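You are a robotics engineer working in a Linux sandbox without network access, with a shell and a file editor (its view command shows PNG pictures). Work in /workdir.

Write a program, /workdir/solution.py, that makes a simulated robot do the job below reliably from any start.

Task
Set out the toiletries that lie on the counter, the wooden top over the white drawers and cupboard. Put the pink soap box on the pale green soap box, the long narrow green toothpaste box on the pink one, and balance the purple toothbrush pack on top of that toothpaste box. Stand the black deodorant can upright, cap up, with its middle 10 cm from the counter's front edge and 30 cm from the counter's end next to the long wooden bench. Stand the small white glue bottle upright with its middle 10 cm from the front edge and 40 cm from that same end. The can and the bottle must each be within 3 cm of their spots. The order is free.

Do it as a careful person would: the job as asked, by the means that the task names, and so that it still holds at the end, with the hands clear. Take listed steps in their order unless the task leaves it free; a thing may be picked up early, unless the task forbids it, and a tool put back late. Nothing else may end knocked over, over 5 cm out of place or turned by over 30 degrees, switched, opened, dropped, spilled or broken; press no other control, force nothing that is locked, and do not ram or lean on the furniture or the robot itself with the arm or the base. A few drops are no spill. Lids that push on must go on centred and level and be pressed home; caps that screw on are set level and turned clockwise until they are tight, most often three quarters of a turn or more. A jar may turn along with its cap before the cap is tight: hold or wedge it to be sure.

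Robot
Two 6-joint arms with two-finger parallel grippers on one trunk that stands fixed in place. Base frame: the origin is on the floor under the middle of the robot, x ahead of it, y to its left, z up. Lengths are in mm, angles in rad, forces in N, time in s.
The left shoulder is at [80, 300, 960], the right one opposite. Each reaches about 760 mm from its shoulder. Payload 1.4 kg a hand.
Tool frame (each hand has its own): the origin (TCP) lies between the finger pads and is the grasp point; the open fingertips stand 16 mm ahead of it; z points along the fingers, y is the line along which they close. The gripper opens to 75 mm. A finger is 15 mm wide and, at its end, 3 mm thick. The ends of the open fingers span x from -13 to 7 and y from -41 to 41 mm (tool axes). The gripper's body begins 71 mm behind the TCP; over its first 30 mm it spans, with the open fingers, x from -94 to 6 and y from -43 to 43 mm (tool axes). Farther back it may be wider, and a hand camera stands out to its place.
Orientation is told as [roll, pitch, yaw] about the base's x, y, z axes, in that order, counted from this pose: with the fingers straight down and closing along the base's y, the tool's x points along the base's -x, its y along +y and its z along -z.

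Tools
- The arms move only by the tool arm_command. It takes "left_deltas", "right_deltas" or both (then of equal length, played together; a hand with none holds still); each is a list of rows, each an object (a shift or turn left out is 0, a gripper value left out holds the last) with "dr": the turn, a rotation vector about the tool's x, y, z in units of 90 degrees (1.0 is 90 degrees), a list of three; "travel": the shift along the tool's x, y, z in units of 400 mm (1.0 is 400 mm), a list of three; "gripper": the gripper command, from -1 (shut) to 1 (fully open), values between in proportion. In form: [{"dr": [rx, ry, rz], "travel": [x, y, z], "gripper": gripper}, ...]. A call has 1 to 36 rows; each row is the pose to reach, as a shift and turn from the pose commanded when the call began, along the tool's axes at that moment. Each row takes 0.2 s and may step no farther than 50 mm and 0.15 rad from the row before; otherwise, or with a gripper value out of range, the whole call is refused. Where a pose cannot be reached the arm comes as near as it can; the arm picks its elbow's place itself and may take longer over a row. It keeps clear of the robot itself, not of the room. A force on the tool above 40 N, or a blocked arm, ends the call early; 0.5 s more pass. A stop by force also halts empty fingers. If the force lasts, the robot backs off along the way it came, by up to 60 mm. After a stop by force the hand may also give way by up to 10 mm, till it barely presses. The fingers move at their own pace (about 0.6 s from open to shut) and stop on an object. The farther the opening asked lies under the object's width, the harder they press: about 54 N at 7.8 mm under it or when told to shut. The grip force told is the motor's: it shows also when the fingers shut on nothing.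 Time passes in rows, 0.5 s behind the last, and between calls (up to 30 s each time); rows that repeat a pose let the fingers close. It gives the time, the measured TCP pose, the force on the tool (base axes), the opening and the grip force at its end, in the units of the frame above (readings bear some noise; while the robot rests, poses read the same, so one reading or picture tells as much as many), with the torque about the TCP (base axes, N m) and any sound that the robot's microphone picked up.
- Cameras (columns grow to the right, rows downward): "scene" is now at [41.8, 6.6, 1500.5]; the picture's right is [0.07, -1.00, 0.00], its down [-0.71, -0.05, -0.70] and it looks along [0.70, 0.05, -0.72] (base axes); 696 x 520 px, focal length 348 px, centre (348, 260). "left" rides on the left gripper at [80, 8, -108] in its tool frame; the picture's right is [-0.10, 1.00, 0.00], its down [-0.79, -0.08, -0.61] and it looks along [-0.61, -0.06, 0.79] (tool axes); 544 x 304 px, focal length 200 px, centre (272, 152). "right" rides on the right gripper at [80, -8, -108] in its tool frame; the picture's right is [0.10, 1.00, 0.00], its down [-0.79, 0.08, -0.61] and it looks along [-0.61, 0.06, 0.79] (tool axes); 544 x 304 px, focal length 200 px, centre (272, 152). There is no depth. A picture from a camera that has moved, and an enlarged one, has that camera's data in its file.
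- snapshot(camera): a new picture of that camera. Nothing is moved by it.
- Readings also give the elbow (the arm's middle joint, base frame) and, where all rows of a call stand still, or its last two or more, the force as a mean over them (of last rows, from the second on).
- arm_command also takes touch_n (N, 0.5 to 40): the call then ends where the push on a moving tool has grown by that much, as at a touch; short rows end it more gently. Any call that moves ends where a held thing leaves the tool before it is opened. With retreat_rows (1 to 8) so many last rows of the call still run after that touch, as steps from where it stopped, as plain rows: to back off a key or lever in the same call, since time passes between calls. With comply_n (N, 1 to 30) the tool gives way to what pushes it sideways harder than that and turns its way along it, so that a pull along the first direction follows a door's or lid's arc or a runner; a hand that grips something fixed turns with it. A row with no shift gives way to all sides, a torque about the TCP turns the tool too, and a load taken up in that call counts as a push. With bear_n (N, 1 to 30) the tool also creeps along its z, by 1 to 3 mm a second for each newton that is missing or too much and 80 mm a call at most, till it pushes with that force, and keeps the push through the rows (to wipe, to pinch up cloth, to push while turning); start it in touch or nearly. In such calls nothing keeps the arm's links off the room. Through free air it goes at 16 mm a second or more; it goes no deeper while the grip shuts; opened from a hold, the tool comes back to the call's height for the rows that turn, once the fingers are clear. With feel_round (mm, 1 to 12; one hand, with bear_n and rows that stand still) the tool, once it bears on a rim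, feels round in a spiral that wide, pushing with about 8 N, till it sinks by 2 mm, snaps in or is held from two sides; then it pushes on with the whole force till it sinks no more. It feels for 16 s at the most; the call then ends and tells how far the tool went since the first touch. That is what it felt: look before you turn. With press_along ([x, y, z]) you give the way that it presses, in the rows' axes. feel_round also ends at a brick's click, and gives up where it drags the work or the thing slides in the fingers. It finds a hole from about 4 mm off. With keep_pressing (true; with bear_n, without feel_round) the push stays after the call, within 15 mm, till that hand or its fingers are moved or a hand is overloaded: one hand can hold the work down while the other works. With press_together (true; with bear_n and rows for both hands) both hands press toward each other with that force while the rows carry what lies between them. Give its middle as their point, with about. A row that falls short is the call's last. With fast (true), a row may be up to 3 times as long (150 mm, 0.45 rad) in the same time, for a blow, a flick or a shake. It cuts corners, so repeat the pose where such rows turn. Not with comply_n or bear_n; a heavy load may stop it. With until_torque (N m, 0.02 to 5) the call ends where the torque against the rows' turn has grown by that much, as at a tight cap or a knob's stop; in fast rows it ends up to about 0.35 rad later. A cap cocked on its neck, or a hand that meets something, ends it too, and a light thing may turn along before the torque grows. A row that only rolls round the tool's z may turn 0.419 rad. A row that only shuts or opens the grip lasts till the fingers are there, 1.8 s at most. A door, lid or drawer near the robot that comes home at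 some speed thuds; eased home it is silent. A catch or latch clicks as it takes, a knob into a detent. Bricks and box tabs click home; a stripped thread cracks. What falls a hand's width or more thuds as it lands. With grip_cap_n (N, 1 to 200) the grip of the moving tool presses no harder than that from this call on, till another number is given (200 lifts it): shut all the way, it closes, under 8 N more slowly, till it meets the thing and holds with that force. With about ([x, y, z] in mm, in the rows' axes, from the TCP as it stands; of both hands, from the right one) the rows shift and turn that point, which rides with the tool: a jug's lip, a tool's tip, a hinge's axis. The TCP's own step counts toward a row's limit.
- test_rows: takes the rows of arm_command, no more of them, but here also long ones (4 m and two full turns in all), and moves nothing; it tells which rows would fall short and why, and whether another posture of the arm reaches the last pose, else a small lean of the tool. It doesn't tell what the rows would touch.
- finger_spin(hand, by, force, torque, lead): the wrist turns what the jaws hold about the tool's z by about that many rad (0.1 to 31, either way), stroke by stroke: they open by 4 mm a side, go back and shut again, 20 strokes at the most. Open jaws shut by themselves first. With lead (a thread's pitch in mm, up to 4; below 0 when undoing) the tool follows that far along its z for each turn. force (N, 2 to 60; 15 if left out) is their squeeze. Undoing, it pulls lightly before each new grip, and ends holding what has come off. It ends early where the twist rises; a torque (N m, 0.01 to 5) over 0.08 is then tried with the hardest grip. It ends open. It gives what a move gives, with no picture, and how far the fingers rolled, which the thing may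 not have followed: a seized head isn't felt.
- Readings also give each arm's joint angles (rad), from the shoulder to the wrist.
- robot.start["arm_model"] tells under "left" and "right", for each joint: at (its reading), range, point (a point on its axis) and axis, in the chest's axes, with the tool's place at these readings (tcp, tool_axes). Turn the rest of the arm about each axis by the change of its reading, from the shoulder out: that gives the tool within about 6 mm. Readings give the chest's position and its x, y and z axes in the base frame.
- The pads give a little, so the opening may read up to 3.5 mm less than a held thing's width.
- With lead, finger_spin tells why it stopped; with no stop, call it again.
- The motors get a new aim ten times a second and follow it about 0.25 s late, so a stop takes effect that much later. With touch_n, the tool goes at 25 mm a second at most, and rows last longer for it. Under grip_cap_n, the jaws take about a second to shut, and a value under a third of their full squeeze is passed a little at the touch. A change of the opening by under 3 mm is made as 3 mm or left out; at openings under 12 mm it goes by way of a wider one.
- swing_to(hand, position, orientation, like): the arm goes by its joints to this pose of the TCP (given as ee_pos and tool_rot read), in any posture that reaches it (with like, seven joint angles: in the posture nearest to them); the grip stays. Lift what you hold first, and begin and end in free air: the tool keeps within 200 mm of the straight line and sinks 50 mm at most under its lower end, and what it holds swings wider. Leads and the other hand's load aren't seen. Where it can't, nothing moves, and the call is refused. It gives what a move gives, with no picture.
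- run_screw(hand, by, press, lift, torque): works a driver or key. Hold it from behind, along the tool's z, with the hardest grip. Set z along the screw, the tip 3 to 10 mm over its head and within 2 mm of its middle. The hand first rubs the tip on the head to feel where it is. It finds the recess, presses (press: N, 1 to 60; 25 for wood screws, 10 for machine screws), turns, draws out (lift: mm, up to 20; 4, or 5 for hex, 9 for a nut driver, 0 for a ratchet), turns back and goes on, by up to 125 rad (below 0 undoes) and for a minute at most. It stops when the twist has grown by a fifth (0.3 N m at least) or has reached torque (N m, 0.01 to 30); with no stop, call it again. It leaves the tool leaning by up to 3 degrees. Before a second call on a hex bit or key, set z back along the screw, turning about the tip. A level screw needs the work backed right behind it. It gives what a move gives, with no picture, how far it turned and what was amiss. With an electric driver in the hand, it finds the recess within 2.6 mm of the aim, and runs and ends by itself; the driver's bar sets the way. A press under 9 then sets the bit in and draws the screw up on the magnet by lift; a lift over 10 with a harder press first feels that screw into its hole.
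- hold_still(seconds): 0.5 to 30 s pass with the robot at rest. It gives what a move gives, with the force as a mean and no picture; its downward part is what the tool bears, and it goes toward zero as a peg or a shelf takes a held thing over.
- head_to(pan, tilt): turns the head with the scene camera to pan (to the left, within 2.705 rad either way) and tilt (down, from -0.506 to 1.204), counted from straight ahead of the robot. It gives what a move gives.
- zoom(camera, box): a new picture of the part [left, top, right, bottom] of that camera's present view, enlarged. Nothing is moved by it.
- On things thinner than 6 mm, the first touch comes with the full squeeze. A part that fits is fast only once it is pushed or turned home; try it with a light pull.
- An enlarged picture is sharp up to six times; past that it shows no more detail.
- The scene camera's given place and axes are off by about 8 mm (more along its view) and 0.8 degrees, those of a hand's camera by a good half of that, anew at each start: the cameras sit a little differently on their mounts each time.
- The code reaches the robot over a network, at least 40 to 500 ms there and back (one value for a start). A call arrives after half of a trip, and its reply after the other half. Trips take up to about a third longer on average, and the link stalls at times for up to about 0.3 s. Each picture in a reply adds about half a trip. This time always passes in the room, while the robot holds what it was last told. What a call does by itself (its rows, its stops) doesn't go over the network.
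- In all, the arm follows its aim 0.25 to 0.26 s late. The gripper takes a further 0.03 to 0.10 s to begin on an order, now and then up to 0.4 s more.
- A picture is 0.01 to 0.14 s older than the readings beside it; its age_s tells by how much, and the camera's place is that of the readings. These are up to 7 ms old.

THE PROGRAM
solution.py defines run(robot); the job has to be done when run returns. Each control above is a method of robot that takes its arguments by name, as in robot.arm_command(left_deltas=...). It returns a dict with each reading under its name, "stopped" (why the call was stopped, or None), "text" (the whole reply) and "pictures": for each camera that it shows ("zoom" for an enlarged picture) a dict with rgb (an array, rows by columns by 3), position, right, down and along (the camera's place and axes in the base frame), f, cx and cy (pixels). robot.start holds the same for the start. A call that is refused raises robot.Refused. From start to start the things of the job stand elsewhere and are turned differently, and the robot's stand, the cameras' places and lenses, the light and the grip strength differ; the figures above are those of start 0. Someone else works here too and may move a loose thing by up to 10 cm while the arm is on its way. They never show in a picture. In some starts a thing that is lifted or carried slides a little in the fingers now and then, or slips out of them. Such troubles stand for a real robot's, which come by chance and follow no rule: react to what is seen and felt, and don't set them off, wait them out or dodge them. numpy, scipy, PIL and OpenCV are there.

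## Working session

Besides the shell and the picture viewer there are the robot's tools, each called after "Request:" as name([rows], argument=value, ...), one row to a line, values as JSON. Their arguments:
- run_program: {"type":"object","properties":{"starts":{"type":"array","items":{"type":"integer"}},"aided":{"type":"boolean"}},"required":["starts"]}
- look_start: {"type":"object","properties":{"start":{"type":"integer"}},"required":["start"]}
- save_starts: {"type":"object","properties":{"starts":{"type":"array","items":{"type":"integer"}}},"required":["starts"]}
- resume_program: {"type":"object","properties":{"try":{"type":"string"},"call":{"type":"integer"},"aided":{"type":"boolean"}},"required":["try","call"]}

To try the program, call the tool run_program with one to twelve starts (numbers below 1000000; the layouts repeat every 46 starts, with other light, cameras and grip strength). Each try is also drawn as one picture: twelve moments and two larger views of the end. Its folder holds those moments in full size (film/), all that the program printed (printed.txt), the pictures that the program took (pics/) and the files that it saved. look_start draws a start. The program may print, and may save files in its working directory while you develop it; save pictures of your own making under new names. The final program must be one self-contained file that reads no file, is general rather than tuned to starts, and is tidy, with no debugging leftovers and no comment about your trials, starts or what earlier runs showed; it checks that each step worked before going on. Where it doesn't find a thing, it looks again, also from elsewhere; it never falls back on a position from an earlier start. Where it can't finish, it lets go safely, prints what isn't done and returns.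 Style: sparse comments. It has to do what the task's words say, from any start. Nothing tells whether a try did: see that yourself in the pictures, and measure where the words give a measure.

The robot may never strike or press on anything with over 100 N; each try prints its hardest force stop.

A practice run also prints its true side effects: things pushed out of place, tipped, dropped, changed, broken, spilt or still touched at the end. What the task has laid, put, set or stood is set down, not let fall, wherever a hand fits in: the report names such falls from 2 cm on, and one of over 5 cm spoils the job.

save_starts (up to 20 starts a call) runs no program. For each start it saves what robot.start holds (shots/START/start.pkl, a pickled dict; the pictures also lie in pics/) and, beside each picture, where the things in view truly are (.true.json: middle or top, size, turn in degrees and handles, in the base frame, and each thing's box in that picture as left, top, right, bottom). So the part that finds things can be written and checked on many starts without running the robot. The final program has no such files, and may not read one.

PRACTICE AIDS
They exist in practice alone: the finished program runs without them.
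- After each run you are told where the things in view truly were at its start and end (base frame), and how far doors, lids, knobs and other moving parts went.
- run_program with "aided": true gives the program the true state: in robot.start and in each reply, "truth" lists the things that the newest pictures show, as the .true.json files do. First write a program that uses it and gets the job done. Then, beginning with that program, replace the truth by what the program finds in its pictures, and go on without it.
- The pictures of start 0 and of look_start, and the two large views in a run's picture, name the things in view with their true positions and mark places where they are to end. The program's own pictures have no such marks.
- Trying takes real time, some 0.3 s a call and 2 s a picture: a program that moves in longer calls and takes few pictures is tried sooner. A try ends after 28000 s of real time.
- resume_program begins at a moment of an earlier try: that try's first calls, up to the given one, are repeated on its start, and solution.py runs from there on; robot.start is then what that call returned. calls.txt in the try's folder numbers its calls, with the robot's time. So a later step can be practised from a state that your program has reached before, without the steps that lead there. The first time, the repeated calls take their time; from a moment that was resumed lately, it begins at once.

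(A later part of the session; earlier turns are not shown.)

```bash
cd /workdir && ls && cat dev/build.sh && wc -l src/*.py && cat src/1_geom.py
```

```text
dev
pics
runs
shots
solution.py
src
start0
cd /workdir; cat src/[0-9]*.py > solution.py; for f in "$@"; do cat dev/$f.py >> solution.py; done; python -m py_compile solution.py && wc -l solution.py; rm -rf __pycache__
  271 src/1_geom.py
  291 src/2_vision.py
  213 src/3_arm.py
  194 src/4_plan.py
  313 src/5_job.py
 1282 total
"""Sets out the toiletries on the counter.

The head camera maps the counter and the things on it. The hand cameras tie each
hand to that map before every grasp and every set-down. Lengths are in mm.
"""
import copy
from collections import namedtuple
from itertools import product

import cv2
import numpy as np
from scipy.ndimage import gaussian_filter1d
from scipy.spatial import ConvexHull
from scipy.spatial.transform import Rotation

TOP = 900.0
COUNTER_SIZE = (608.0, 1010.0, 25.5)
BYSTANDERS = ("juice", "drink")
UP = np.array([0.0, 0.0, 1.0])
DOWN = np.diag([-1.0, 1.0, -1.0])
CORNERS = np.array(list(product((-1.0, 1.0), repeat=3)))


# ---------------------------------------------------------------- geometry

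def turn(vector):
    return Rotation.from_rotvec(vector).as_matrix()


def turn_of(R):
    return Rotation.from_matrix(R).as_rotvec()


def about_axis(angle, i, j):
    R = np.zeros(np.shape(angle) + (3, 3)) + np.eye(3)
    R[..., i, i] = R[..., j, j] = np.cos(angle)
    R[..., j, i] = np.sin(angle)
    R[..., i, j] = -R[..., j, i]
    return R


def rx(angle):
    return about_axis(angle, 1, 2)


def ry(angle):
    return about_axis(angle, 2, 0)


def rz(angle):
    return about_axis(angle, 0, 1)


def inv(R):
    return np.swapaxes(R, -1, -2)


def apply(R, v):
    return (R @ np.asarray(v, float)[..., None])[..., 0]


def norm(v):
    return np.linalg.norm(v, axis=-1)


def unit(v):
    return v / np.maximum(norm(v), 1e-9)[..., None]


def combos(*values):
    return [a.ravel() for a in np.meshgrid(*values, indexing="ij")]


class Pose(namedtuple("Pose", "p R")):
    """A place and axes, or an array of them."""

    def __mul__(self, other):
        return Pose(self.p + apply(self.R, other.p), self.R @ other.R)

    def inverse(self):
        return Pose(-apply(inv(self.R), self.p), inv(self.R))

    def pick(self, index):
        return Pose(self.p[index], self.R[index])

    def shifted(self, shift):
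        return Pose(self.p + shift, self.R)

    def placed(self, points):
        return self.p[..., None, :] + points @ inv(self.R)


def twist(x, about):
    R = turn(x[3:])
    return Pose(about - R @ about + x[:3], R)


class Solid(namedtuple("Solid", "p R half round", defaults=[False])):
    """A box, or a cylinder about its z."""

    def distance(self, points):
        d = np.abs((points - self.p) @ self.R)
        if self.round:
            d = np.stack([np.hypot(d[..., 0], d[..., 1]) - self.half[0], d[..., 2] - self.half[2]], -1)
        else:
            d = d - self.half
        return norm(np.maximum(d, 0)) + np.minimum(d.max(-1), 0)

    def hides(self, points, eye):
        start = (points - self.p) @ self.R
        ray = (eye - self.p) @ self.R - start + 1e-9
        a, b = (-np.array(self.half) - start) / ray, (self.half - start) / ray
        enter, leave = np.minimum(a, b).max(-1), np.maximum(a, b).min(-1)
        return (leave > np.maximum(enter, 0.01)) & (enter < 1)


def lathe(profile, squash=1.0):
    angles = np.arange(24) * np.pi / 12
    return np.array([[r * np.cos(a), squash * r * np.sin(a), z] for z, r in profile for a in angles])


def polyline(points, closed=False):
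    points = np.concatenate([points, points[:1]]) if closed else points
    return np.stack([points[:-1], points[1:]], 1)


def silhouette(points, eye):
    along = unit(points.mean(0) - eye)
    across = unit(np.cross(along, [0.3, 0.5, 0.81]))
    q = (points - eye) @ np.array([across, np.cross(along, across), along]).T
    return polyline(points[ConvexHull(q[:, :2] / np.maximum(q[:, 2:], 1.0)).vertices], closed=True)


# ------------------------------------------------------------------ things

class Thing:
    """A box at the pose p, R. 'rests' lists the ways it can lie, the usual one first."""

    def __init__(self, name, size, rests=()):
        self.name, self.half = name, np.array(size) / 2
        self.rests = [np.eye(3), *rests]
        self.hulls = [CORNERS * self.half]
        self.parts = [(np.zeros(3), self.half, False)]
        self.symmetry = np.pi
        self.p = self.R = None

    def at(self, p, R):
        other = copy.copy(self)
        other.p, other.R = np.array(p, float), R
        return other

    def resting(self, xy, R, level):
        return self.at([xy[0], xy[1], level - (np.concatenate(self.hulls) @ R[2]).min()], R)

    def pose(self):
        return Pose(self.p, self.R)

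    def placed(self, points):
        return self.p + points @ self.R.T

    def heights(self):
        z = self.placed(np.concatenate(self.hulls))[:, 2]
        return z.min(), z.max()

    def footing(self):
        """The heading of its longer level side, and its half length, width and height as it rests."""
        upright = np.abs(self.R[2]).argmax()
        long, short = sorted({0, 1, 2} - {upright}, key=lambda axis: -self.half[axis])
        return np.arctan2(self.R[1, long], self.R[0, long]), self.half[[long, short, upright]]

    def grid(self, step, inset=0):
        """Points all over its top."""
        heading, halves = self.footing()
        x, y = np.meshgrid(*[np.arange(inset - half, half - inset, step) for half in halves[:2]], indexing="ij")
        return self.p + np.stack([x, y, 0 * x + halves[2]], -1) @ rz(heading).T

    def from_middle(self, point):
        """How far the point lies off its middle, in half lengths and half widths."""
        heading, halves = self.footing()
        return np.abs((point - self.p) @ rz(heading) / halves)[..., :2].max(-1)

    def carries(self, other):
        return abs(other.heights()[0] - self.heights()[1]) < 4 and self.from_middle(other.p) < 1

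    def solids(self):
        return [Solid(self.placed(c), self.R, half, is_round) for c, half, is_round in self.parts]

    def edges(self, eye):
        eye = (eye - self.p) @ self.R
        facing = CORNERS * eye > self.half
        pairs = [(i, i | bit) for i in range(8) for axis, bit in enumerate((4, 2, 1))
                 if not i & bit and np.delete(facing[i], axis).any()]
        return self.placed(self.hulls[0][np.array(pairs, int).reshape(-1, 2)])

    def skin(self):
        """Points on the surface, in the thing's own axes."""
        points = []
        for centre, half, is_round in self.parts:
            steps = [np.linspace(-h, h, 2 + int(h / 14)) for h in half]
            if is_round:
                points.append(centre + lathe([(z, half[0]) for z in steps[2]])[::3])
            else:
                points.append(centre + np.stack(combos(*steps), 1))
        return np.concatenate(points)


class Bottle(Thing):
    """A body of revolution; each profile lists (height, radius) of one convex piece."""

    def __init__(self, name, profiles, squash=1.0, rests=()):
        height, radius = profiles[-1][-1][0], max(r for _, r in profiles[0])
        super().__init__(name, (2 * radius, 2 * radius * squash, height), rests)
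        middle = UP * height / 2
        self.hulls = [lathe(p, squash if i == 0 else 1.0) - middle for i, p in enumerate(profiles)]
        self.parts = []
        for profile in profiles:
            (low, _), (high, radius) = np.min(profile, 0), np.max(profile, 0)
            self.parts.append((UP * (low + high) / 2 - middle, np.array([radius, radius, (high - low) / 2]), True))
        self.symmetry = np.pi if squash < 1 else 0.0

    def edges(self, eye):
        edges = []
        for i, hull in enumerate(self.hulls):
            outline = silhouette(self.placed(hull), eye)
            for j, solid in enumerate(self.solids()):
                if j != i:
                    outline = outline[~solid.hides(outline.mean(1), eye)]
            edges.append(outline)
        return np.concatenate(edges)


class Pack(Thing):
    """A card with a blister along its middle."""

    def __init__(self, name):
        super().__init__(name, (236, 36, 15))
        self.parts = [(UP * -7.0, np.array([118, 18, 0.5]), False), (np.zeros(3), np.array([100, 7.5, 7.5]), False)]
        self.hulls = [centre + CORNERS * half for centre, half, _ in self.parts]

    def edges(self, eye):
        pieces = [np.linspace(a, b, 13) for a, b in polyline(self.hulls[0][[1, 3, 7, 5]], closed=True)]
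        edges = self.placed(np.concatenate([polyline(p) for p in pieces]))
        return edges[~self.solids()[1].hides(edges.mean(1), eye)]


class Counter(Thing):
    """The slab of the counter: x runs to the wall and y to the bench."""

    def __init__(self):
        super().__init__("counter", COUNTER_SIZE)

    def spot(self, from_front, from_bench):
        return self.placed(self.half * [-1, 1, 1] + [from_front, -from_bench, 0])


def make_things():
    on_side, on_end = rx(np.pi / 2), ry(np.pi / 2)
    things = [
        Bottle("juice", [[(0, 36), (8, 40), (150, 40), (205, 19)], [(205, 20), (237, 20)]]),
        Bottle("drink", [[(0, 26), (8, 33), (102, 33), (115, 27)]]),
        Bottle("can", [[(0, 22.5), (2.5, 24.5), (125.5, 24.5), (128, 22.5)]], rests=[on_end]),
        Pack("pack"),
        Thing("paste", (146, 40, 34), [on_side]),
        Thing("green", (96, 64, 31), [on_side, on_end]),
        Thing("pink", (96, 64, 31), [on_side, on_end]),
        Bottle("glue", [[(0, 19.5), (3, 21.5), (62, 21.5), (68, 19.5), (73, 13)], [(78, 9.5), (91, 9.5)],
                        [(91, 6), (108, 2.5)]], squash=32 / 43, rests=[on_side]),
    ]
    return {thing.name: thing for thing in things}
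```

```bash
cd /workdir && cat src/2_vision.py
```

```text
# ------------------------------------------------------------------ vision

# Per component, in hundredths: weight, mean and spread of log(R/G), log(G/B), log(G), counted from the wood's.
COLOURS = {
    "wood": [(80, 0, 1, -1, 2, 3, 7), (10, -5, -8, 1, 2, 4, 11), (10, 1, 3, -10, 4, 6, 30)],
    "pink": [(67, -8, -15, 29, 4, 3, 8), (20, 6, -4, -37, 4, 4, 16), (13, -6, -18, -1, 4, 6, 18)],
    "green": [(55, -24, 1, 32, 4, 4, 8), (26, -22, 11, -25, 6, 8, 18), (19, -20, -9, 24, 6, 6, 15)],
    "paste": [(48, -16, -5, 31, 3, 7, 9), (38, -13, 7, -10, 3, 8, 15), (14, -6, -1, -34, 5, 14, 28)],
    "pack": [(41, -11, -25, -23, 4, 10, 32), (34, -18, -30, -54, 4, 5, 14), (25, -2, -61, -80, 6, 11, 26)],
    "can": [(41, -13, -24, -80, 3, 4, 40), (35, 0, -25, -140, 6, 33, 41), (24, -9, -44, -73, 3, 9, 29)],
    "glue": [(53, -9, -13, -6, 3, 4, 12), (32, -13, -20, 23, 2, 3, 11), (15, -27, 20, -53, 11, 17, 25)],
    "juice": [(57, 19, 56, -2, 6, 11, 8), (28, 29, 70, -39, 4, 23, 9), (15, -7, -13, -1, 3, 3, 12)],
    "drink": [(25, -11, -19, -16, 2, 3, 8), (35, -13, -13, 2, 5, 10, 28), (40, -51, 30, -49, 11, 10, 16)],
}
TINT = np.float32([[1, 0, 0], [-1, 1, 1], [0, -1, 0]])
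RANDOM = np.random.default_rng(0)


def sample(image, uv):
    flat = uv.reshape(len(uv), -1, 2).astype(np.float32)
    values = cv2.remap(image, flat[..., 0], flat[..., 1], cv2.INTER_LINEAR, borderMode=cv2.BORDER_REPLICATE)
    return values.reshape(uv.shape[:-1] + image.shape[2:])


def paint(image, uv, value):
    cv2.fillConvexPoly(image, cv2.convexHull(np.clip(uv, -5000, 5000).round().astype(np.int32)), value)


def disc(radius):
    return cv2.getStructuringElement(cv2.MORPH_ELLIPSE, (2 * radius + 1, 2 * radius + 1))


class View:
    """A picture with its camera's pose. 'free' marks the pixels that may be used."""

    def __init__(self, picture):
        rgb = picture["rgb"].astype(np.float32)
        axes = np.array([picture["right"], picture["down"], picture["along"]]).T
        self.pose = Pose(np.array(picture["position"], float), turn(turn_of(axes)))
        self.f, self.centre = picture["f"], np.array([picture["cx"], picture["cy"]]) - 0.5
        self.lab = cv2.GaussianBlur(cv2.cvtColor(rgb / 255, cv2.COLOR_RGB2Lab) * np.float32([1, 2, 2]), (0, 0), 0.6)
        self.tint = np.log(cv2.GaussianBlur(rgb, (0, 0), 0.6) + 6) @ TINT
        self.free = np.ones(rgb.shape[:2], np.uint8)
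        self.size = np.array(rgb.shape[1::-1])
        self.likeness = {}

    def depth(self, points):
        return (points - self.pose.p) @ self.pose.R[:, 2]

    def project(self, points):
        q = (points - self.pose.p) @ self.pose.R
        return self.centre + self.f * q[..., :2] / np.maximum(q[..., 2:], 1)

    def on_level(self, uv, z):
        ray = self.pose.R @ np.append(uv - self.centre, self.f)
        return self.pose.p + ray * (z - self.pose.p[2]) / ray[2]

    def shows(self, points, others=()):
        uv = self.project(points)
        ok = (self.depth(points) > 25) & (uv > 3).all(-1) & (uv < self.size - 4).all(-1)
        u, v = np.clip(uv.round(), 0, self.size - 1).astype(int).T
        ok &= self.free[v, u].T > 0
        for thing in others:
            for solid in thing.solids():
                ok &= ~solid.hides(points, self.pose.p)
        return ok

    def cover(self, points, margin):
        mask = np.ones_like(self.free)
        paint(mask, self.project(points), 0)
        self.free &= cv2.erode(mask, disc(margin))

    def classify(self, counter):
        """Rates each pixel's likeness to each thing; beyond the counter, colours count for little."""
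        points = counter.grid(12).reshape(-1, 3)
        uv = self.project(points[self.shows(points)])
        wood = np.median(sample(self.tint, uv) if len(uv) else self.tint.reshape(-1, 3), 0)
        density = dict.fromkeys(COLOURS, 0.0)
        for name, table in COLOURS.items():
            for weight, mean, spread in (np.split(row, [1, 4]) for row in np.float32(table) / 100):
                clipped = np.minimum((wood + mean) @ np.linalg.inv(TINT), np.float32(np.log(261))) @ TINT
                density[name] += weight / spread.prod() * np.exp(-0.5 * (((self.tint - clipped) / spread) ** 2).sum(-1))
        rivals = density["wood"] + 0.1 * sum(density.values()) + 2
        other = 0.3 * (1 - density["wood"] / rivals)
        cap = np.full(self.free.shape, 0.25, np.float32)
        if len(uv):
            paint(cap, self.project(points[self.depth(points) > 20]), 1)
        self.likeness = {name: np.clip(own / (0.9 * own + rivals), other, cap) for name, own in density.items()}

    def outline(self, thing, others, step=6):
        """Evenly spread points on the thing's visible edges, with the edges' normals in the picture."""
        edges = thing.edges(self.pose.p)
        counts = 1 + (norm(edges[:, 1] - edges[:, 0]) / 1.5).astype(int)
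        tangents = np.repeat((edges[:, 1] - edges[:, 0]) / counts[:, None], counts, 0)
        points = np.repeat(edges[:, 0], counts, 0) + tangents * np.concatenate([np.arange(n) + 0.5 for n in counts])[:, None]
        ok = self.shows(points, [other for other in others if other.name != thing.name])
        along = self.project(points[ok] + tangents[ok]) - self.project(points[ok])
        chosen = np.flatnonzero(np.diff(np.cumsum(norm(along)) // step))
        return points[ok][chosen], unit(along[chosen])[:, ::-1] * [1, -1]

    def peaks(self, points, normals, reach):
        """How clearly an edge runs at each offset along the normals."""
        offsets, along = np.arange(-reach - 2, reach + 3), np.arange(-3, 4, 1.5)
        uv = (self.project(points)[:, None, None] + offsets[:, None, None] * normals[:, None, None]
              + along[:, None] * (normals[:, ::-1] * [1, -1])[:, None, None])
        colours = sample(self.lab, uv)
        slopes = (colours[:, 2:] - colours[:, :-2]) / 2
        strength = norm(slopes.mean(2)) ** 3 / (norm(slopes).mean(2) + 0.3) ** 2
        a, b, c = strength[:, :-2], strength[:, 1:-1], strength[:, 2:]
        weight = ((b > a) & (b >= c)) * b ** 2 / (b ** 2 + 9) * (sample(self.free, uv[:, 2:-2, 2]) > 0)
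        fraction = np.clip(0.5 * (a - c) / np.minimum(a - 2 * b + c, -1e-6), -0.5, 0.5)
        peaks = weight * (1 - np.abs(fraction))
        peaks[:, 1:] += (weight * np.maximum(fraction, 0))[:, :-1]
        peaks[:, :-1] += (weight * np.maximum(-fraction, 0))[:, 1:]
        return peaks

    def support(self, thing, others=()):
        """The share of the thing's visible edges that the picture bears out, and their count."""
        points, normals = self.outline(thing, others)
        if not len(points):
            return 0.0, 0
        found = self.peaks(points, normals, 2) @ [0.3, 1, 1, 1, 0.3]
        return np.minimum(found / 0.35, 1).mean(), len(points)

    def stencil(self, thing, corner, size):
        """A kernel that averages the thing's silhouette, less the band round it."""
        inside = np.zeros(size[::-1], np.uint8)
        for hull in thing.hulls:
            paint(inside, self.project(thing.placed(hull)) - corner, 1)
        band = cv2.dilate(inside, disc(5)) - cv2.dilate(inside, disc(1))
        return np.float32(inside / max(inside.sum(), 1) - 0.7 * band / max(band.sum(), 1))


def best_offset(J, peaks, now, tries):
    """The most likely parameters (unit prior), where J gives the edges' offsets per change from 'now'."""
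    reach = peaks.shape[1] // 2

    def score(X, blur):
        table = np.log1p(15 * np.sqrt(blur) * gaussian_filter1d(peaks, blur, axis=1, mode="constant"))
        index = np.clip(np.round((X - now) @ J.T).astype(int) + reach, 0, 2 * reach)
        return 0.3 * table[np.arange(len(J)), index].sum(1) - 0.5 * (X ** 2).sum(1)

    blur = max(1.0, reach / 9)
    X = RANDOM.standard_normal((tries + 1, len(now)))
    X[0] = 0
    X = now + X * min(1.0, 0.6 * reach / np.sqrt((J ** 2).sum(1).mean()))
    X = X[np.argsort(-score(X, blur))[:12]]
    for width in np.geomspace(1.3 * blur, 0.8, 10):
        miss = np.arange(-reach, reach + 1) - ((X - now) @ J.T)[..., None]
        pull = peaks * np.exp(-0.5 * (miss / width) ** 2)
        total = pull.sum(2) + 1e-9
        weight = 0.3 * total / (total + 0.15) / width ** 2
        H = J.T * weight[:, None] @ J + np.eye(len(now))
        X = X + np.linalg.solve(H, ((weight * (pull * miss).sum(2) / total) @ J - X)[..., None])[..., 0]
    best = np.argmax(score(X, 1.0))
    return X[best], np.linalg.inv(H[best])


def align(view, things, others, about, spread, stages):
    """The rigid motion that lays the things' edges on the picture's, with its parameters and their covariance.

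    The columns of 'spread' are the likely motions (shift, turn about the point); stages lists (reach, tries).
    """
    x, covariance = np.zeros(spread.shape[1]), np.eye(spread.shape[1])
    for reach, tries in stages:
        motion = twist(spread @ x, about)
        moved = [thing.at(*(motion * thing)) for thing in things]
        blockers = [thing for thing in moved + list(others) if thing.name != "counter"]
        points, normals = map(np.concatenate, zip(*[view.outline(thing, blockers) for thing in moved]))
        if len(points) < 4:
            break
        nudges = spread[:3].T[:, None] + np.cross(spread[3:].T[:, None], points - motion.placed(about[None]))
        J = ((view.project(points + 1e-3 * nudges) - view.project(points)) * normals).sum(-1).T / 1e-3
        x, covariance = best_offset(J, view.peaks(points, normals, reach), x, tries)
    return twist(spread @ x, about), x, covariance


def refit(view, thing, others, shift, yaw, reach, lift=0.0, tilt=0.0):
    spread = np.diag([shift, shift, lift, tilt, tilt, yaw])
    motion = align(view, [thing], others, thing.p, spread, [(reach, 40 * reach), (4, 0)])[0]
    return thing.at(*(motion * thing))


def find_counter(view):
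    """The counter, with the camera's correction that makes it level at its known height."""
    cell = 8
    size = (np.array(COUNTER_SIZE[:2]) / cell).round().astype(int)
    warmth = view.tint[..., 0] + view.tint[..., 1]
    wood = np.clip(warmth - np.percentile(warmth, 35), 0, 0.3) * (view.tint[..., 2] > 4)
    kernel = np.pad(np.ones(size, np.float32), 8, constant_values=-2)
    x, y = np.meshgrid(np.arange(-700, 701, cell), np.arange(-900, 901, cell), indexing="ij")
    plan = np.stack([x, y, 0 * x], -1)
    guesses = []
    for yaw in np.radians(np.arange(-24, 25, 3)):
        points = plan @ rz(yaw).T + [720, 0, TOP]
        match = cv2.matchTemplate(np.float32(sample(wood, view.project(points))), kernel, cv2.TM_CCORR)
        i, j = np.unravel_index(match.argmax(), match.shape) + np.array(kernel.shape) // 2
        guesses.append((match.max(), yaw, points[i, j]))
    _, yaw, middle = max(guesses, key=lambda guess: guess[0])
    counter = Counter().resting(middle, rz(yaw), TOP - COUNTER_SIZE[2])
    spread = np.diag([15, 15, 10, 0.015, 0.015, 0.03])
    seen = align(view, [counter], [], counter.p, spread, [(20, 3000), (7, 200), (4, 0)])[0] * counter
    counter = counter.resting(seen.p, rz(np.arctan2(seen.R[1, 0], seen.R[0, 0])), TOP - COUNTER_SIZE[2])
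    return counter, Pose(counter.p, counter.R) * seen.inverse()


def surface(view, thing, others):
    """Pixels that show the thing."""
    points = thing.placed(0.8 * thing.skin())
    return view.project(points[view.shows(points, [other for other in others if other.name != thing.name])])


def rating(view, thing, others):
    """How well edges and colours bear the thing out, from 0 to 1."""
    share, count = view.support(thing, others)
    uv = surface(view, thing, others)
    if count < 8 or not len(uv):
        return 0.0
    return share ** 2 * np.sqrt(sample(view.likeness[thing.name], uv).mean())


def candidates(view, thing, base, known):
    """Rated poses at which the thing may rest on the base."""
    level = base.heights()[1]
    likeness = view.likeness[thing.name] * view.free
    for other in known:
        for hull in other.hulls:
            paint(likeness, view.project(other.placed(hull)), 0.2)
    found = []
    for rest in thing.rests:
        height = thing.resting((0, 0), rest, level).p[2]
        points = base.grid(6) + UP * (height - level)
        heat = cv2.GaussianBlur(sample(likeness, view.project(points)) * view.shows(points), (0, 0), 3.5)
        for _ in range(4):
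            i, j = np.unravel_index(heat.argmax(), heat.shape)
            if heat[i, j] < 0.2:
                break
            cv2.circle(heat, (int(j), int(i)), 11, 0, -1)
            uv, scale = view.project(points[i, j]), view.f / view.depth(points[i, j])
            half, slack = int(scale * norm(thing.half) * 1.3) + 8, int(scale * (15 + 0.7 * thing.half.max()))
            patch = cv2.getRectSubPix(likeness, (2 * (half + slack) + 1,) * 2, tuple(uv))
            guesses = []
            for yaw in np.arange(0, np.pi if thing.symmetry or rest[2, 2] < 0.5 else 0.1, 8 / thing.half.max()):
                kernel = view.stencil(thing.at(points[i, j], rz(yaw) @ rest), uv - half, (2 * half + 1,) * 2)
                _, best, _, where = cv2.minMaxLoc(cv2.matchTemplate(patch, kernel, cv2.TM_CCORR))
                guesses.append((best, yaw, view.on_level(uv + where - slack, height)))
            fill, yaw, p = max(guesses, key=lambda guess: guess[0])
            guess = refit(view, thing.at(p, rz(yaw) @ rest), known, 5, 6 / thing.half.max(), 9)
            usual = 1.0 if rest is thing.rests[0] or thing.name == "can" else 0.85
            found.append((usual * rating(view, guess, known) * np.sqrt(max(fill, 0)), guess))
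    return found


def overlap(a, b):
    points = a.placed(a.skin())
    return any(solid.distance(points).min() < -5 for solid in b.solids())


def find_things(view, counter, missing, known):
    """The missing things that the picture shows on the counter or on a box, the clearest first."""
    found = {}
    for least in (0.55, 0.35, 0.2, 0.05):
        present = [*known, *found.values()]
        bases = [counter] + [box for box in present if type(box) is Thing and not any(map(box.carries, present))]
        rated = [(value * (1.0 if base is counter else 0.8), guess)
                 for thing in missing if thing.name not in found and (least > 0.1 or thing.name in BYSTANDERS)
                 for base in bases for value, guess in candidates(view, thing, base, present) if base.carries(guess)]
        for value, thing in sorted(rated, key=lambda pair: -pair[0]):
            if value > least and thing.name not in found and not any(
                    overlap(thing, other) or overlap(other, thing) for other in [*known, *found.values()]):
                found[thing.name] = thing
    if "pink" in found and "green" in found:
        pink, green = found["pink"], found["green"]
        if np.less(*[sample(view.tint, surface(view, box, []))[:, 0].mean() for box in (pink, green)]):
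            found.update(pink=pink.at(green.p, green.R), green=green.at(pink.p, pink.R))
    return found


def cap_first(view, can, others):
    """The can with its z toward the cap: the purple band is deepest at the cap's rim."""
    def purple(low, high):
        ring = lathe([(z, can.half[0]) for z in np.linspace(low, high, 4)])
        points = can.placed(ring)
        facing = (unit(view.pose.p - points) * unit(ring * [1, 1, 0] @ can.R.T)).sum(1) > 0.15
        uv = view.project(points[facing & view.shows(points, [other for other in others if other.name != "can"])])
        return -sample(view.tint, uv)[:, 1].mean() if len(uv) else np.nan

    lead = purple(3, 14) - purple(-14, -3) + purple(-30, -21) - purple(21, 30)
    return can.at(can.p, can.R @ rx(np.pi)) if lead < 0 else can
```

```bash
cd /workdir && cat src/3_arm.py src/4_plan.py
```

```text
# -------------------------------------------------------------------- arms

UPPER_ARM, FOREARM, BEND, WRIST, TOOL = 264.0, 252.25, 0.2402, 73.9, np.array([44.0, 0, 166.4])
# Joints: swivel, shoulder, elbow, wrist pitch, wrist yaw, roll.
LOWEST = np.array([-2.4, -1.4, 0.45, -1.52, -1.38, -2.03])
HIGHEST = np.array([2.4, 2.0, 2.8, 1.52, 1.38, 2.03])
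RESERVE = np.array([0.05, 0.05, 0.17, 0.07, 0.07, 0.07])
WIDEST = 75.0


class Setback(Exception):
    """A step did not work."""


def finger_points(opening):
    sections = ((16, -2, 3.5), (4, -13, 7), (-8, -25, 12), (-20, -38, 18), (-32, -58, 25), (-44, -88, 28), (-62, -88, 24))
    return np.array([(x, opening / 2 + y, z) for z, back, thickness in sections
                     for x in np.linspace(7, back, 2 + int((7 - back) / 22)) for y in (0 if z > -10 else 3, thickness)])


def hand_points(opening):
    """Balls (x, y, z, radius) that mark out the gripper and its camera, in the tool's axes."""
    finger = finger_points(opening)
    hard = np.concatenate([finger, finger * [1, -1, 1], np.stack(combos(np.linspace(6, -92, 5), np.linspace(-44, 44, 7), -64), 1),
                           np.stack(combos((6, -92), (-44, 0, 44), -82), 1)])
    balls = [(-44, 0, -100, 30), (-44, 0, -130, 30), (-44, 0, -160, 30), (-78, 0, -92, 16), (86, 0, -117, 20)]
    return np.concatenate([np.pad(hard, ((0, 0), (0, 1))), balls, [(x, 0, -118, 7) for x in (0, 22, 44, 66)]])


def gap(points, radii, solids):
    """The least distance of each set of balls from the solids."""
    least = np.full(points.shape[:-2], 60.0)
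    for solid in solids:
        near = norm(points - solid.p) < norm(solid.half) + radii + 60
        distance = np.full(near.shape, 200.0)
        distance[near] = solid.distance(points[near])
        least = np.minimum(least, (distance - radii).min(-1))
    return least


class Fingers(Thing):
    """The outline that the open fingers show to their own camera."""

    def __init__(self):
        super().__init__("fingers", (0, 0, 0))
        self.p, self.R = np.zeros(3), np.eye(3)

    def edges(self, eye):
        outline = np.array([[-45, 3.1, -27.8], [-20, 0.9, -1.2], [-2, 0, 13.8], [6.5, 0.9, 15.8], [6.8, 3.8, 15.6],
                            [7, 5.4, 6], [7, 8.7, -12], [7, 15.9, -29.3]]) + [0, WIDEST / 2, 0]
        return self.placed(np.concatenate([polyline(outline), polyline(outline * [1, -1, 1])]))


class Arm:
    """'offset' leads from the tool's pose as read to its pose in the map; 'held' is a thing in the tool's axes."""

    def __init__(self, robot, name):
        self.robot, self.name, self.reading = robot, name, robot.start
        self.side = 1.0 if name == "left" else -1.0
        self.base = np.array([60, 300 * self.side, 960.0])
        self.parked = np.array([1.15 * self.side, -0.35, 1.75, 1.2, 0, 0])
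        self.offset = np.zeros(6)
        self.looked_from = self.mount = self.held = self.width = None

    def read(self):
        angles = self.reading[self.name + "_tool_rot"]
        return Pose(np.array(self.reading[self.name + "_ee_pos"], float), Rotation.from_euler("xyz", angles).as_matrix() @ DOWN)

    def opening(self):
        return self.reading[self.name + "_gripper_width"]

    def mapped(self, read):
        return Pose(read.p + self.offset[:3], turn(self.offset[3:]) @ read.R)

    def unmapped(self, pose):
        return Pose(pose.p - self.offset[:3], turn(-self.offset[3:]) @ pose.R)

    def pose(self):
        return self.mapped(self.read())

    def joints(self, pose):
        pose = self.unmapped(pose)
        wrist = pose.p - pose.R @ TOOL - self.base
        swivel = np.arctan2(wrist[..., 1], wrist[..., 0])
        M = rz(-swivel) @ pose.R
        pitch = np.arctan2(M[..., 0, 2], M[..., 2, 2]) % (2 * np.pi)
        out, up = norm(wrist[..., :2]) - 20 - WRIST * np.sin(pitch), wrist[..., 2] - WRIST * np.cos(pitch)
        bend = np.arccos(np.clip((out ** 2 + up ** 2 - UPPER_ARM ** 2 - FOREARM ** 2) / (2 * UPPER_ARM * FOREARM), -1, 1))
        shoulder = np.arctan2(out, up) - np.arctan2(FOREARM * np.sin(bend), UPPER_ARM + FOREARM * np.cos(bend))
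        return np.stack([swivel, shoulder, bend + BEND, pitch - shoulder - bend - BEND,
                         -np.arcsin(np.clip(M[..., 1, 2], -1, 1)), np.arctan2(M[..., 1, 0], M[..., 1, 1])], -1)

    def links(self, q):
        """Shoulder, elbow, wrist pitch and wrist yaw joint, and the axes of the link that ends in the last."""
        swivel, pitch = rz(q[..., 0]), q[..., 1:4].sum(-1)
        shoulder = self.base + 20 * swivel[..., 0]
        elbow = shoulder + UPPER_ARM * (swivel @ ry(q[..., 1]))[..., 2]
        wrist = elbow + FOREARM * (swivel @ ry(q[..., 1] + q[..., 2] - BEND))[..., 2]
        axes = swivel @ ry(pitch)
        return shoulder, elbow, wrist, wrist + WRIST * axes[..., 2], axes

    def tool(self, q):
        *_, yaw_joint, axes = self.links(q)
        R = axes @ rx(q[..., 4]) @ rz(q[..., 5])
        return self.mapped(Pose(yaw_joint + R @ TOOL, R))

    def strain(self, pose, reserve=1.0):
        """How awkward the pose is for the arm; infinite where it is out of reach."""
        q = self.joints(pose)
        slack = np.minimum(q - LOWEST, HIGHEST - q) - reserve * RESERVE
        cost = np.exp(-np.maximum(slack, 0) / 0.15).sum(-1) + q ** 2 @ [0.3, 0, 0, 0, 0.3, 0.1]
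        return np.where(slack.min(-1) > 0, cost, np.inf)

    def clearance(self, pose, solids, opening, held=None):
        """The least distance of the arm, its hand and what that holds from the solids."""
        shoulder, elbow, wrist, yaw_joint, axes = self.links(self.joints(pose))
        arm = np.stack([shoulder + (elbow - shoulder) * t for t in (0.5, 0.75, 1)]
                       + [elbow + (wrist - elbow) * t for t in (0.2, 0.4, 0.6, 0.8, 1)]
                       + [(wrist + yaw_joint) / 2] + [yaw_joint - axes[..., 0] * d for d in (55, 80, -40)], -2)
        hand = hand_points(opening)
        if held:
            hand = np.concatenate([hand, np.pad(held.placed(held.skin()), ((0, 0), (0, 1)))])
        points = np.concatenate([pose.placed(hand[:, :3]), arm + self.offset[:3]], -2)
        return gap(points, np.append(hand[:, 3], [42, 45, 52, 48, 42, 42, 42, 45, 45, 36, 36, 28]), solids)

    def command(self, rows, **options):
        self.reading = self.robot.arm_command(**{self.name + "_deltas": rows}, **options)
        if "out of reach" in self.reading["text"]:
            raise Setback(f"the {self.name} arm fell short")
        return self.reading["stopped"]

    def follow(self, poses, **options):
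        """Runs through the poses; returns why it stopped early, or None."""
        for part in np.array_split(np.arange(len(poses.p)), 1 + len(poses.p) // 36):
            steps = self.read().inverse() * self.unmapped(poses.pick(part))
            stopped = self.command([{"travel": (p / 400).tolist(), "dr": (turn_of(R) / (np.pi / 2)).tolist()}
                                    for p, R in zip(*steps)], **options)
            if stopped:
                return stopped
        return None

    def line(self, goal, step):
        start = self.pose()
        swing = turn_of(goal.R @ start.R.T)
        count = int(max(norm(goal.p - start.p) / step, norm(swing) / 0.1)) + 1
        t = np.linspace(0, 1, count + 1)[1:, None]
        return Pose(start.p + t * (goal.p - start.p), turn(t * swing) @ start.R)

    def glide(self, goal, step=15, within=np.inf, **options):
        """Goes straight to the pose, and makes up for what the soft joints leave over."""
        for _ in range(3):
            stopped = self.follow(self.line(goal, step), **options)
            if stopped:
                raise Setback(stopped)
            if norm(self.pose().p - goal.p) + 40 * norm(turn_of(self.pose().R.T @ goal.R)) < within:
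                break

    def sweep(self, stations, step):
        """Joint angles along straight legs through the stations, at most a step of the tool apart."""
        stations, path = np.array(stations), []
        for a, b in zip(stations, stations[1:]):
            poses = self.tool(np.linspace(a, b, 21))
            widest = max(norm(np.diff(poses.p, axis=0)).max(), 300 * norm(turn_of(poses.R[1:] @ inv(poses.R[:-1]))).max())
            path.append(np.linspace(a, b, 2 + int(20 * widest / step))[1:])
        return np.concatenate(path)

    def route(self, goal, solids):
        start, lift = self.joints(self.pose()), np.array([0, -1.0, 0, 0, 0, 0])
        first, last = self.clearance(self.tool(np.array([start, goal])), solids, self.opening(), self.held) - 2
        ways = [[]] + [way for u in (0.1, 0.2, 0.35, 0.55)
                       for way in ([(start + goal) / 2 + u * lift], [start + u * lift, goal + u * lift])]
        for spread in np.linspace(0.05, 0.4, 80):
            vias = np.array([start, goal]) + RANDOM.uniform(0, 0.6, (2, 1)) * lift + RANDOM.normal(0, spread, (2, 6))
            ways.append(np.clip(vias, LOWEST + RESERVE, HIGHEST - RESERVE))
        for vias in ways:
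            poses = self.tool(self.sweep([start, *vias, goal], 12))
            steps = np.arange(len(poses.p))
            needed = np.minimum(22, np.minimum(first + 1.5 * steps, last + 1.5 * steps[::-1]))
            if (self.clearance(poses, solids, self.opening(), self.held) > needed).all():
                return [start, *vias, goal]
        raise Setback(f"the {self.name} arm has no free way")

    def travel(self, goal, solids):
        stopped = self.follow(self.tool(self.sweep(self.route(goal, solids), 28 if self.held else 36)))
        if stopped:
            raise Setback(stopped)

    def grip(self, opening, **options):
        self.command([{"gripper": 2 * opening / WIDEST - 1}] * 2, **options)

    def view(self):
        """What the hand's camera sees past the fingers, in the tool's axes."""
        view = View(self.robot.snapshot(camera=self.name)["pictures"][self.name])
        view.pose = self.mount
        finger = finger_points(self.opening())
        for part in (finger, finger * [1, -1, 1], CORNERS * [50, 44, 13] + [-43, 0, -69]):
            view.cover(part, 3)
        return view

    def find_mount(self):
        """Measures the camera's place on the hand by the open fingers."""
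        pictures = [self.robot.snapshot(camera=self.name)["pictures"][self.name],
                    self.robot.zoom(camera=self.name, box=[181, 90, 363, 192])["pictures"]["zoom"]]
        views = [View(picture) for picture in pictures]
        self.mount = self.read().inverse() * views[0].pose
        for view, scale, stages in zip(views, (1.0, 0.3), ([(16, 1500), (4, 0)], [(6, 100), (4, 0)])):
            view.pose = self.mount
            spread = scale * np.diag([4, 4, 4, 0.006, 0.006, 0.006])
            view.pose = align(view, [Fingers()], [], self.mount.p, spread, stages)[0].inverse() * self.mount
            if view.support(Fingers())[0] > 0.5:
                self.mount = view.pose


# ---------------------------------------------------------------- planning

Grasps = namedtuple("Grasps", "pick grip cost")
Goals = namedtuple("Goals", "pose cost")
Plan = namedtuple("Plan", "arm pick cost")
Drag = namedtuple("Drag", "arm touch shift")
HOVER = 60.0


def way_out(pose):
    """The way by which the open fingers come and go."""
    direction = 0.6 * UP - pose.R[..., 2]
    return unit(direction - pose.R[..., 1] * (direction * pose.R[..., 1]).sum(-1)[..., None])


def backed_off(pose, distance=HOVER):
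    return pose.shifted(distance * way_out(pose))


def grip_width(thing):
    return 2 * thing.parts[1][1][1] if isinstance(thing, Pack) else 2 * thing.footing()[1][1]


def opening_for(thing):
    return min(WIDEST, grip_width(thing) + (20 if isinstance(thing, Pack) else 30))


def tip_depth(R, opening):
    """How far the lowest corner of the fingertips lies under the TCP."""
    tips = np.stack(combos((-2, 7), (-opening / 2 - 3.5, opening / 2 + 3.5), 16), 1)
    return -(R[..., 2, :] @ tips.T).min(-1)


def grasps(thing, count=5000):
    """Random grasps: the tool as it picks the thing, and in the thing's axes once the jaws have squared it."""
    heading, (length, _, height) = thing.footing()
    bottom, top = thing.heights()
    heading = heading + np.pi * RANDOM.integers(0, 2, count)
    tilt = RANDOM.uniform(-1.0, 1.0, count)
    lean = RANDOM.uniform(-0.3, 0.3, count) * RANDOM.choice([0, 0.5, 1], count)
    offset = RANDOM.uniform(-1, 1, count) * (14 if isinstance(thing, Bottle) else max(0.7 * length - 10, 0))
    cost = np.abs(lean) / 0.06 + (lean / 0.15) ** 2 + (offset / (0.3 * length)) ** 2 + 0.5 * tilt ** 2
    level = thing.p[2] - 4 + RANDOM.uniform(0, 1, count) * max(height - 25, 0)
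    if isinstance(thing, Bottle) and height > length:
        askew = RANDOM.uniform(-np.pi / 2, np.pi / 2, count)
        heading, tilt, lean, offset = heading + askew, 1.4 * tilt, 0 * lean, 0 * offset
        cost = np.sin(askew) ** 2 * (2 if thing.symmetry else 0)
        level = bottom + 2 * thing.parts[0][1][2] * RANDOM.uniform(0.45, 0.65, count)
    square, R = rz(heading) @ ry(tilt) @ DOWN, rz(heading) @ rx(lean) @ ry(tilt) @ DOWN
    p = thing.p + offset[:, None] * rz(heading)[..., 0]
    p[:, 2] = np.maximum(level, bottom + tip_depth(R, opening_for(thing)) + (4 if isinstance(thing, Pack) else 6))
    p[:, :2] -= 5 * R[:, :2, 2]
    bite = top - p[:, 2] + tip_depth(square, 0) - grip_width(thing) / 2 * np.abs(lean)
    cost = np.where(bite > min(0.55 * (top - bottom), 32), cost, np.inf)
    squared = Pose(thing.p + apply(square @ inv(R), p - thing.p), square)
    return Grasps(Pose(p, R), thing.pose().inverse() * squared, cost)


def ease(arm, pose, opening, reserve=1.0, loaded=False):
    """The cost of working at the poses, by the joints and the height over the counter alone."""
    before = pose.shifted(UP * 0.75 * HOVER) if loaded else pose
    cost = np.maximum(arm.strain(pose, reserve), arm.strain(before, reserve)) + 0.3 * arm.strain(backed_off(pose), reserve)
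    ok = np.isfinite(cost)
    hand = hand_points(opening)
    lowest = pose.p[ok, 2] + (pose.R[ok, 2] @ hand[:, :3].T - hand[:, 3] - 0.06 * norm(hand[:, :3] - UP * 16) + 2.5).min(-1)
    cost[ok] += np.where(lowest > TOP + 2 + reserve, 0, np.inf)
    return cost


def crowding(arm, pose, opening, solids, reserve=1.0):
    """The cost of the nearness of other things at the poses and on the way out."""
    room = np.min([arm.clearance(backed_off(pose, d), solids, opening) - 0.08 * d for d in (0, HOVER / 2, HOVER)], 0)
    return np.where(room > 1 + 2 * reserve, 8 * np.exp(-np.maximum(room, 0) / 8), np.inf)


def hand_gap(pose, opening, thing):
    hand = hand_points(opening)
    return gap(pose.placed(hand[:, :3]), hand[:, 3], thing.solids())


def cheapest(cost, extra, batch=150, batches=10):
    """The index with the least cost plus extra(indices), which is slow and never negative; None if there is none."""
    order = np.argsort(cost)[:np.isfinite(cost).sum()]
    if len(order) > batch * batches:
        order = order[np.unique(np.geomspace(batch, batch + len(order) - 1, batch * batches).round().astype(int)) - batch]
    best, least = None, np.inf
    for start in range(0, len(order), batch):
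        indices = order[start:start + batch]
        if cost[indices[0]] + 0.3 > least:
            break
        total = cost[indices] + extra(indices)
        if total.min() < least:
            best, least = indices[total.argmin()], total.min()
    return best, least


def plan_move(arm, thing, goals, solids):
    """The best grasp with which the arm can bring the thing to one of the goals, or None."""
    options, opening = grasps(thing), opening_for(thing)
    pick_cost = options.cost + ease(arm, options.pick, opening)
    usable = np.flatnonzero(np.isfinite(pick_cost))[:800]
    g, k = combos(usable, np.flatnonzero(np.isfinite(goals.cost)))
    if len(g) > 40000:
        g, k = RANDOM.permutation(np.stack([g, k], 1))[:40000].T
    place = goals.pose.pick(k) * options.grip.pick(g)

    def extra(i):
        pick = options.pick.pick(g[i])
        cost = crowding(arm, pick, opening, solids) + crowding(arm, place.pick(i), opening, solids)
        return np.where(hand_gap(pick, opening, thing) > 1, cost, np.inf)

    best, cost = cheapest(pick_cost[g] + goals.cost[k] + ease(arm, place, opening, loaded=True), extra)
    return None if best is None else Plan(arm, options.pick.pick(g[best]), cost)


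def plan_place(arm, goals, solids, reserve):
    """The best of the goals for what the arm holds, or None."""
    place, opening = goals.pose * arm.held.pose().inverse(), opening_for(arm.held.at(*goals.pose.pick(0)))
    best, _ = cheapest(goals.cost + ease(arm, place, opening, reserve, loaded=True),
                       lambda i: crowding(arm, place.pick(i), opening, solids, reserve))
    return None if best is None else goals.pose.pick(best)


def solids_of(things):
    return [solid for thing in things for solid in thing.solids()]


def free_goals(thing, pose, cost, others, least=5):
    room = gap(pose.placed(thing.skin()), 0.0, solids_of(others))
    return Goals(pose, np.where(room > least, cost + 3 * np.exp(-np.maximum(room - least, 0) / 8), np.inf))


def stack_goals(thing, support, others):
    """On the middle of the support, best in line with it."""
    askew = np.arange(48) * np.pi / 24
    p = thing.resting(support.p, np.eye(3), support.heights()[1]).p
    pose = Pose(np.tile(p, (len(askew), 1)), rz(support.footing()[0] + askew))
    cost = (8 if isinstance(thing, Pack) else 3) * np.abs(np.sin(askew))
    return free_goals(thing, pose, cost, [other for other in others if other.heights()[1] > support.heights()[1] + 1], 1)


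def spot_goals(thing, spot, others):
    shifts = np.concatenate([np.zeros((1, 3)), lathe([(0, 9), (0, 17)])[::3]])
    i, yaw = combos(np.arange(len(shifts)), np.arange(36) * np.pi / 18)
    p = thing.resting(spot, np.eye(3), TOP).p + shifts[i]
    return free_goals(thing, Pose(p, rz(yaw)), (norm(shifts[i]) / 4) ** 2, others)


def spare_goals(thing, rest, counter, others, count=400):
    """Free places on the counter's front half, the nearer to the thing the better."""
    places = counter.grid(10, inset=60).reshape(-1, 3)
    places = RANDOM.permutation(places[places[:, 0] < counter.p[0] - 40])[:count]
    p = places + UP * (thing.resting((0, 0), rest, TOP).p[2] - TOP)
    pose = Pose(p, rz(RANDOM.uniform(-np.pi, np.pi, count)) @ rest)
    return free_goals(thing, pose, norm(p - thing.p) / 150, others, 25)


def plan_drags(arm, thing, counter, others):
    """Ways to draw the thing over the counter with the shut fingertips on its top, the shortest first."""
    count, solids = 4000, solids_of(others)
    heading, (length, _, _) = thing.footing()
    along = RANDOM.uniform(-1, 1, count) * (thing.parts[-1][1].max() - 15)
    point = thing.p + along[:, None] * rz(heading)[:, 0]
    point[:, 2] = thing.heights()[1]
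    bearing = np.arctan2(*(point - arm.base)[:, 1::-1].T) + RANDOM.normal(0, 0.1, count)
    pitch, roll = RANDOM.uniform(0.3, 1.15, count), RANDOM.uniform(-1.6, 1.6, count)
    R = rz(bearing) @ ry(-pitch) @ DOWN @ rz(roll)
    touch = Pose(point - apply(R, [2.5, 0, 16]), R)
    touch.p[:, 2] = point[:, 2] + tip_depth(R, 0)
    cost = ease(arm, touch, 0) + 3 * pitch ** 2 + (along / length) ** 2
    best, _ = cheapest(cost, lambda i: np.where(hand_gap(touch.pick(i), 0, thing) > -0.5, crowding(arm, touch.pick(i), 0, solids), np.inf))
    if best is None:
        return
    touch = touch.pick(best)
    for distance, veer in zip(*combos(np.arange(50, 321, 30), [0, -0.3, 0.3, -0.6, 0.6, -1.0, 1.0, -1.5, 1.5])):
        shifts = np.linspace(0, 1, 12)[:, None] * -distance * rz(bearing[best] + veer)[:, 0]
        hand, end = Pose(touch.p + shifts, np.tile(touch.R, (12, 1, 1))), thing.p + shifts[-1]
        room = gap(thing.placed(thing.skin()) + shifts[:, None], 0.0, solids)
        if (room.min() >= min(12, room[0]) and counter.from_middle(end) < 0.85 and np.isfinite(ease(arm, hand, 0, 0.5)).all()
                and arm.clearance(hand, solids, 0).min() > 3):
            yield Drag(arm, touch, shifts[-1])


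def squared(held, lying):
    """The thing in the tool's axes once the jaws have turned and pushed it square between them."""
    R = held.R
    if held.symmetry or abs(R[1, 2]) < 0.5:
        axis = np.abs(R[1]).argmax() if held.symmetry else None
        across = R[:, axis] * np.sign(R[1, axis]) if held.symmetry else unit([0, 1, 0] - R[:, 2] * R[1, 2])
        if type(held) is not Bottle or across[1] > 0.9:
            R = Rotation.align_vectors([[0, 1, 0]], [across])[0].as_matrix() @ R
    return held.at(held.p * [1, 0, 1], R)
```

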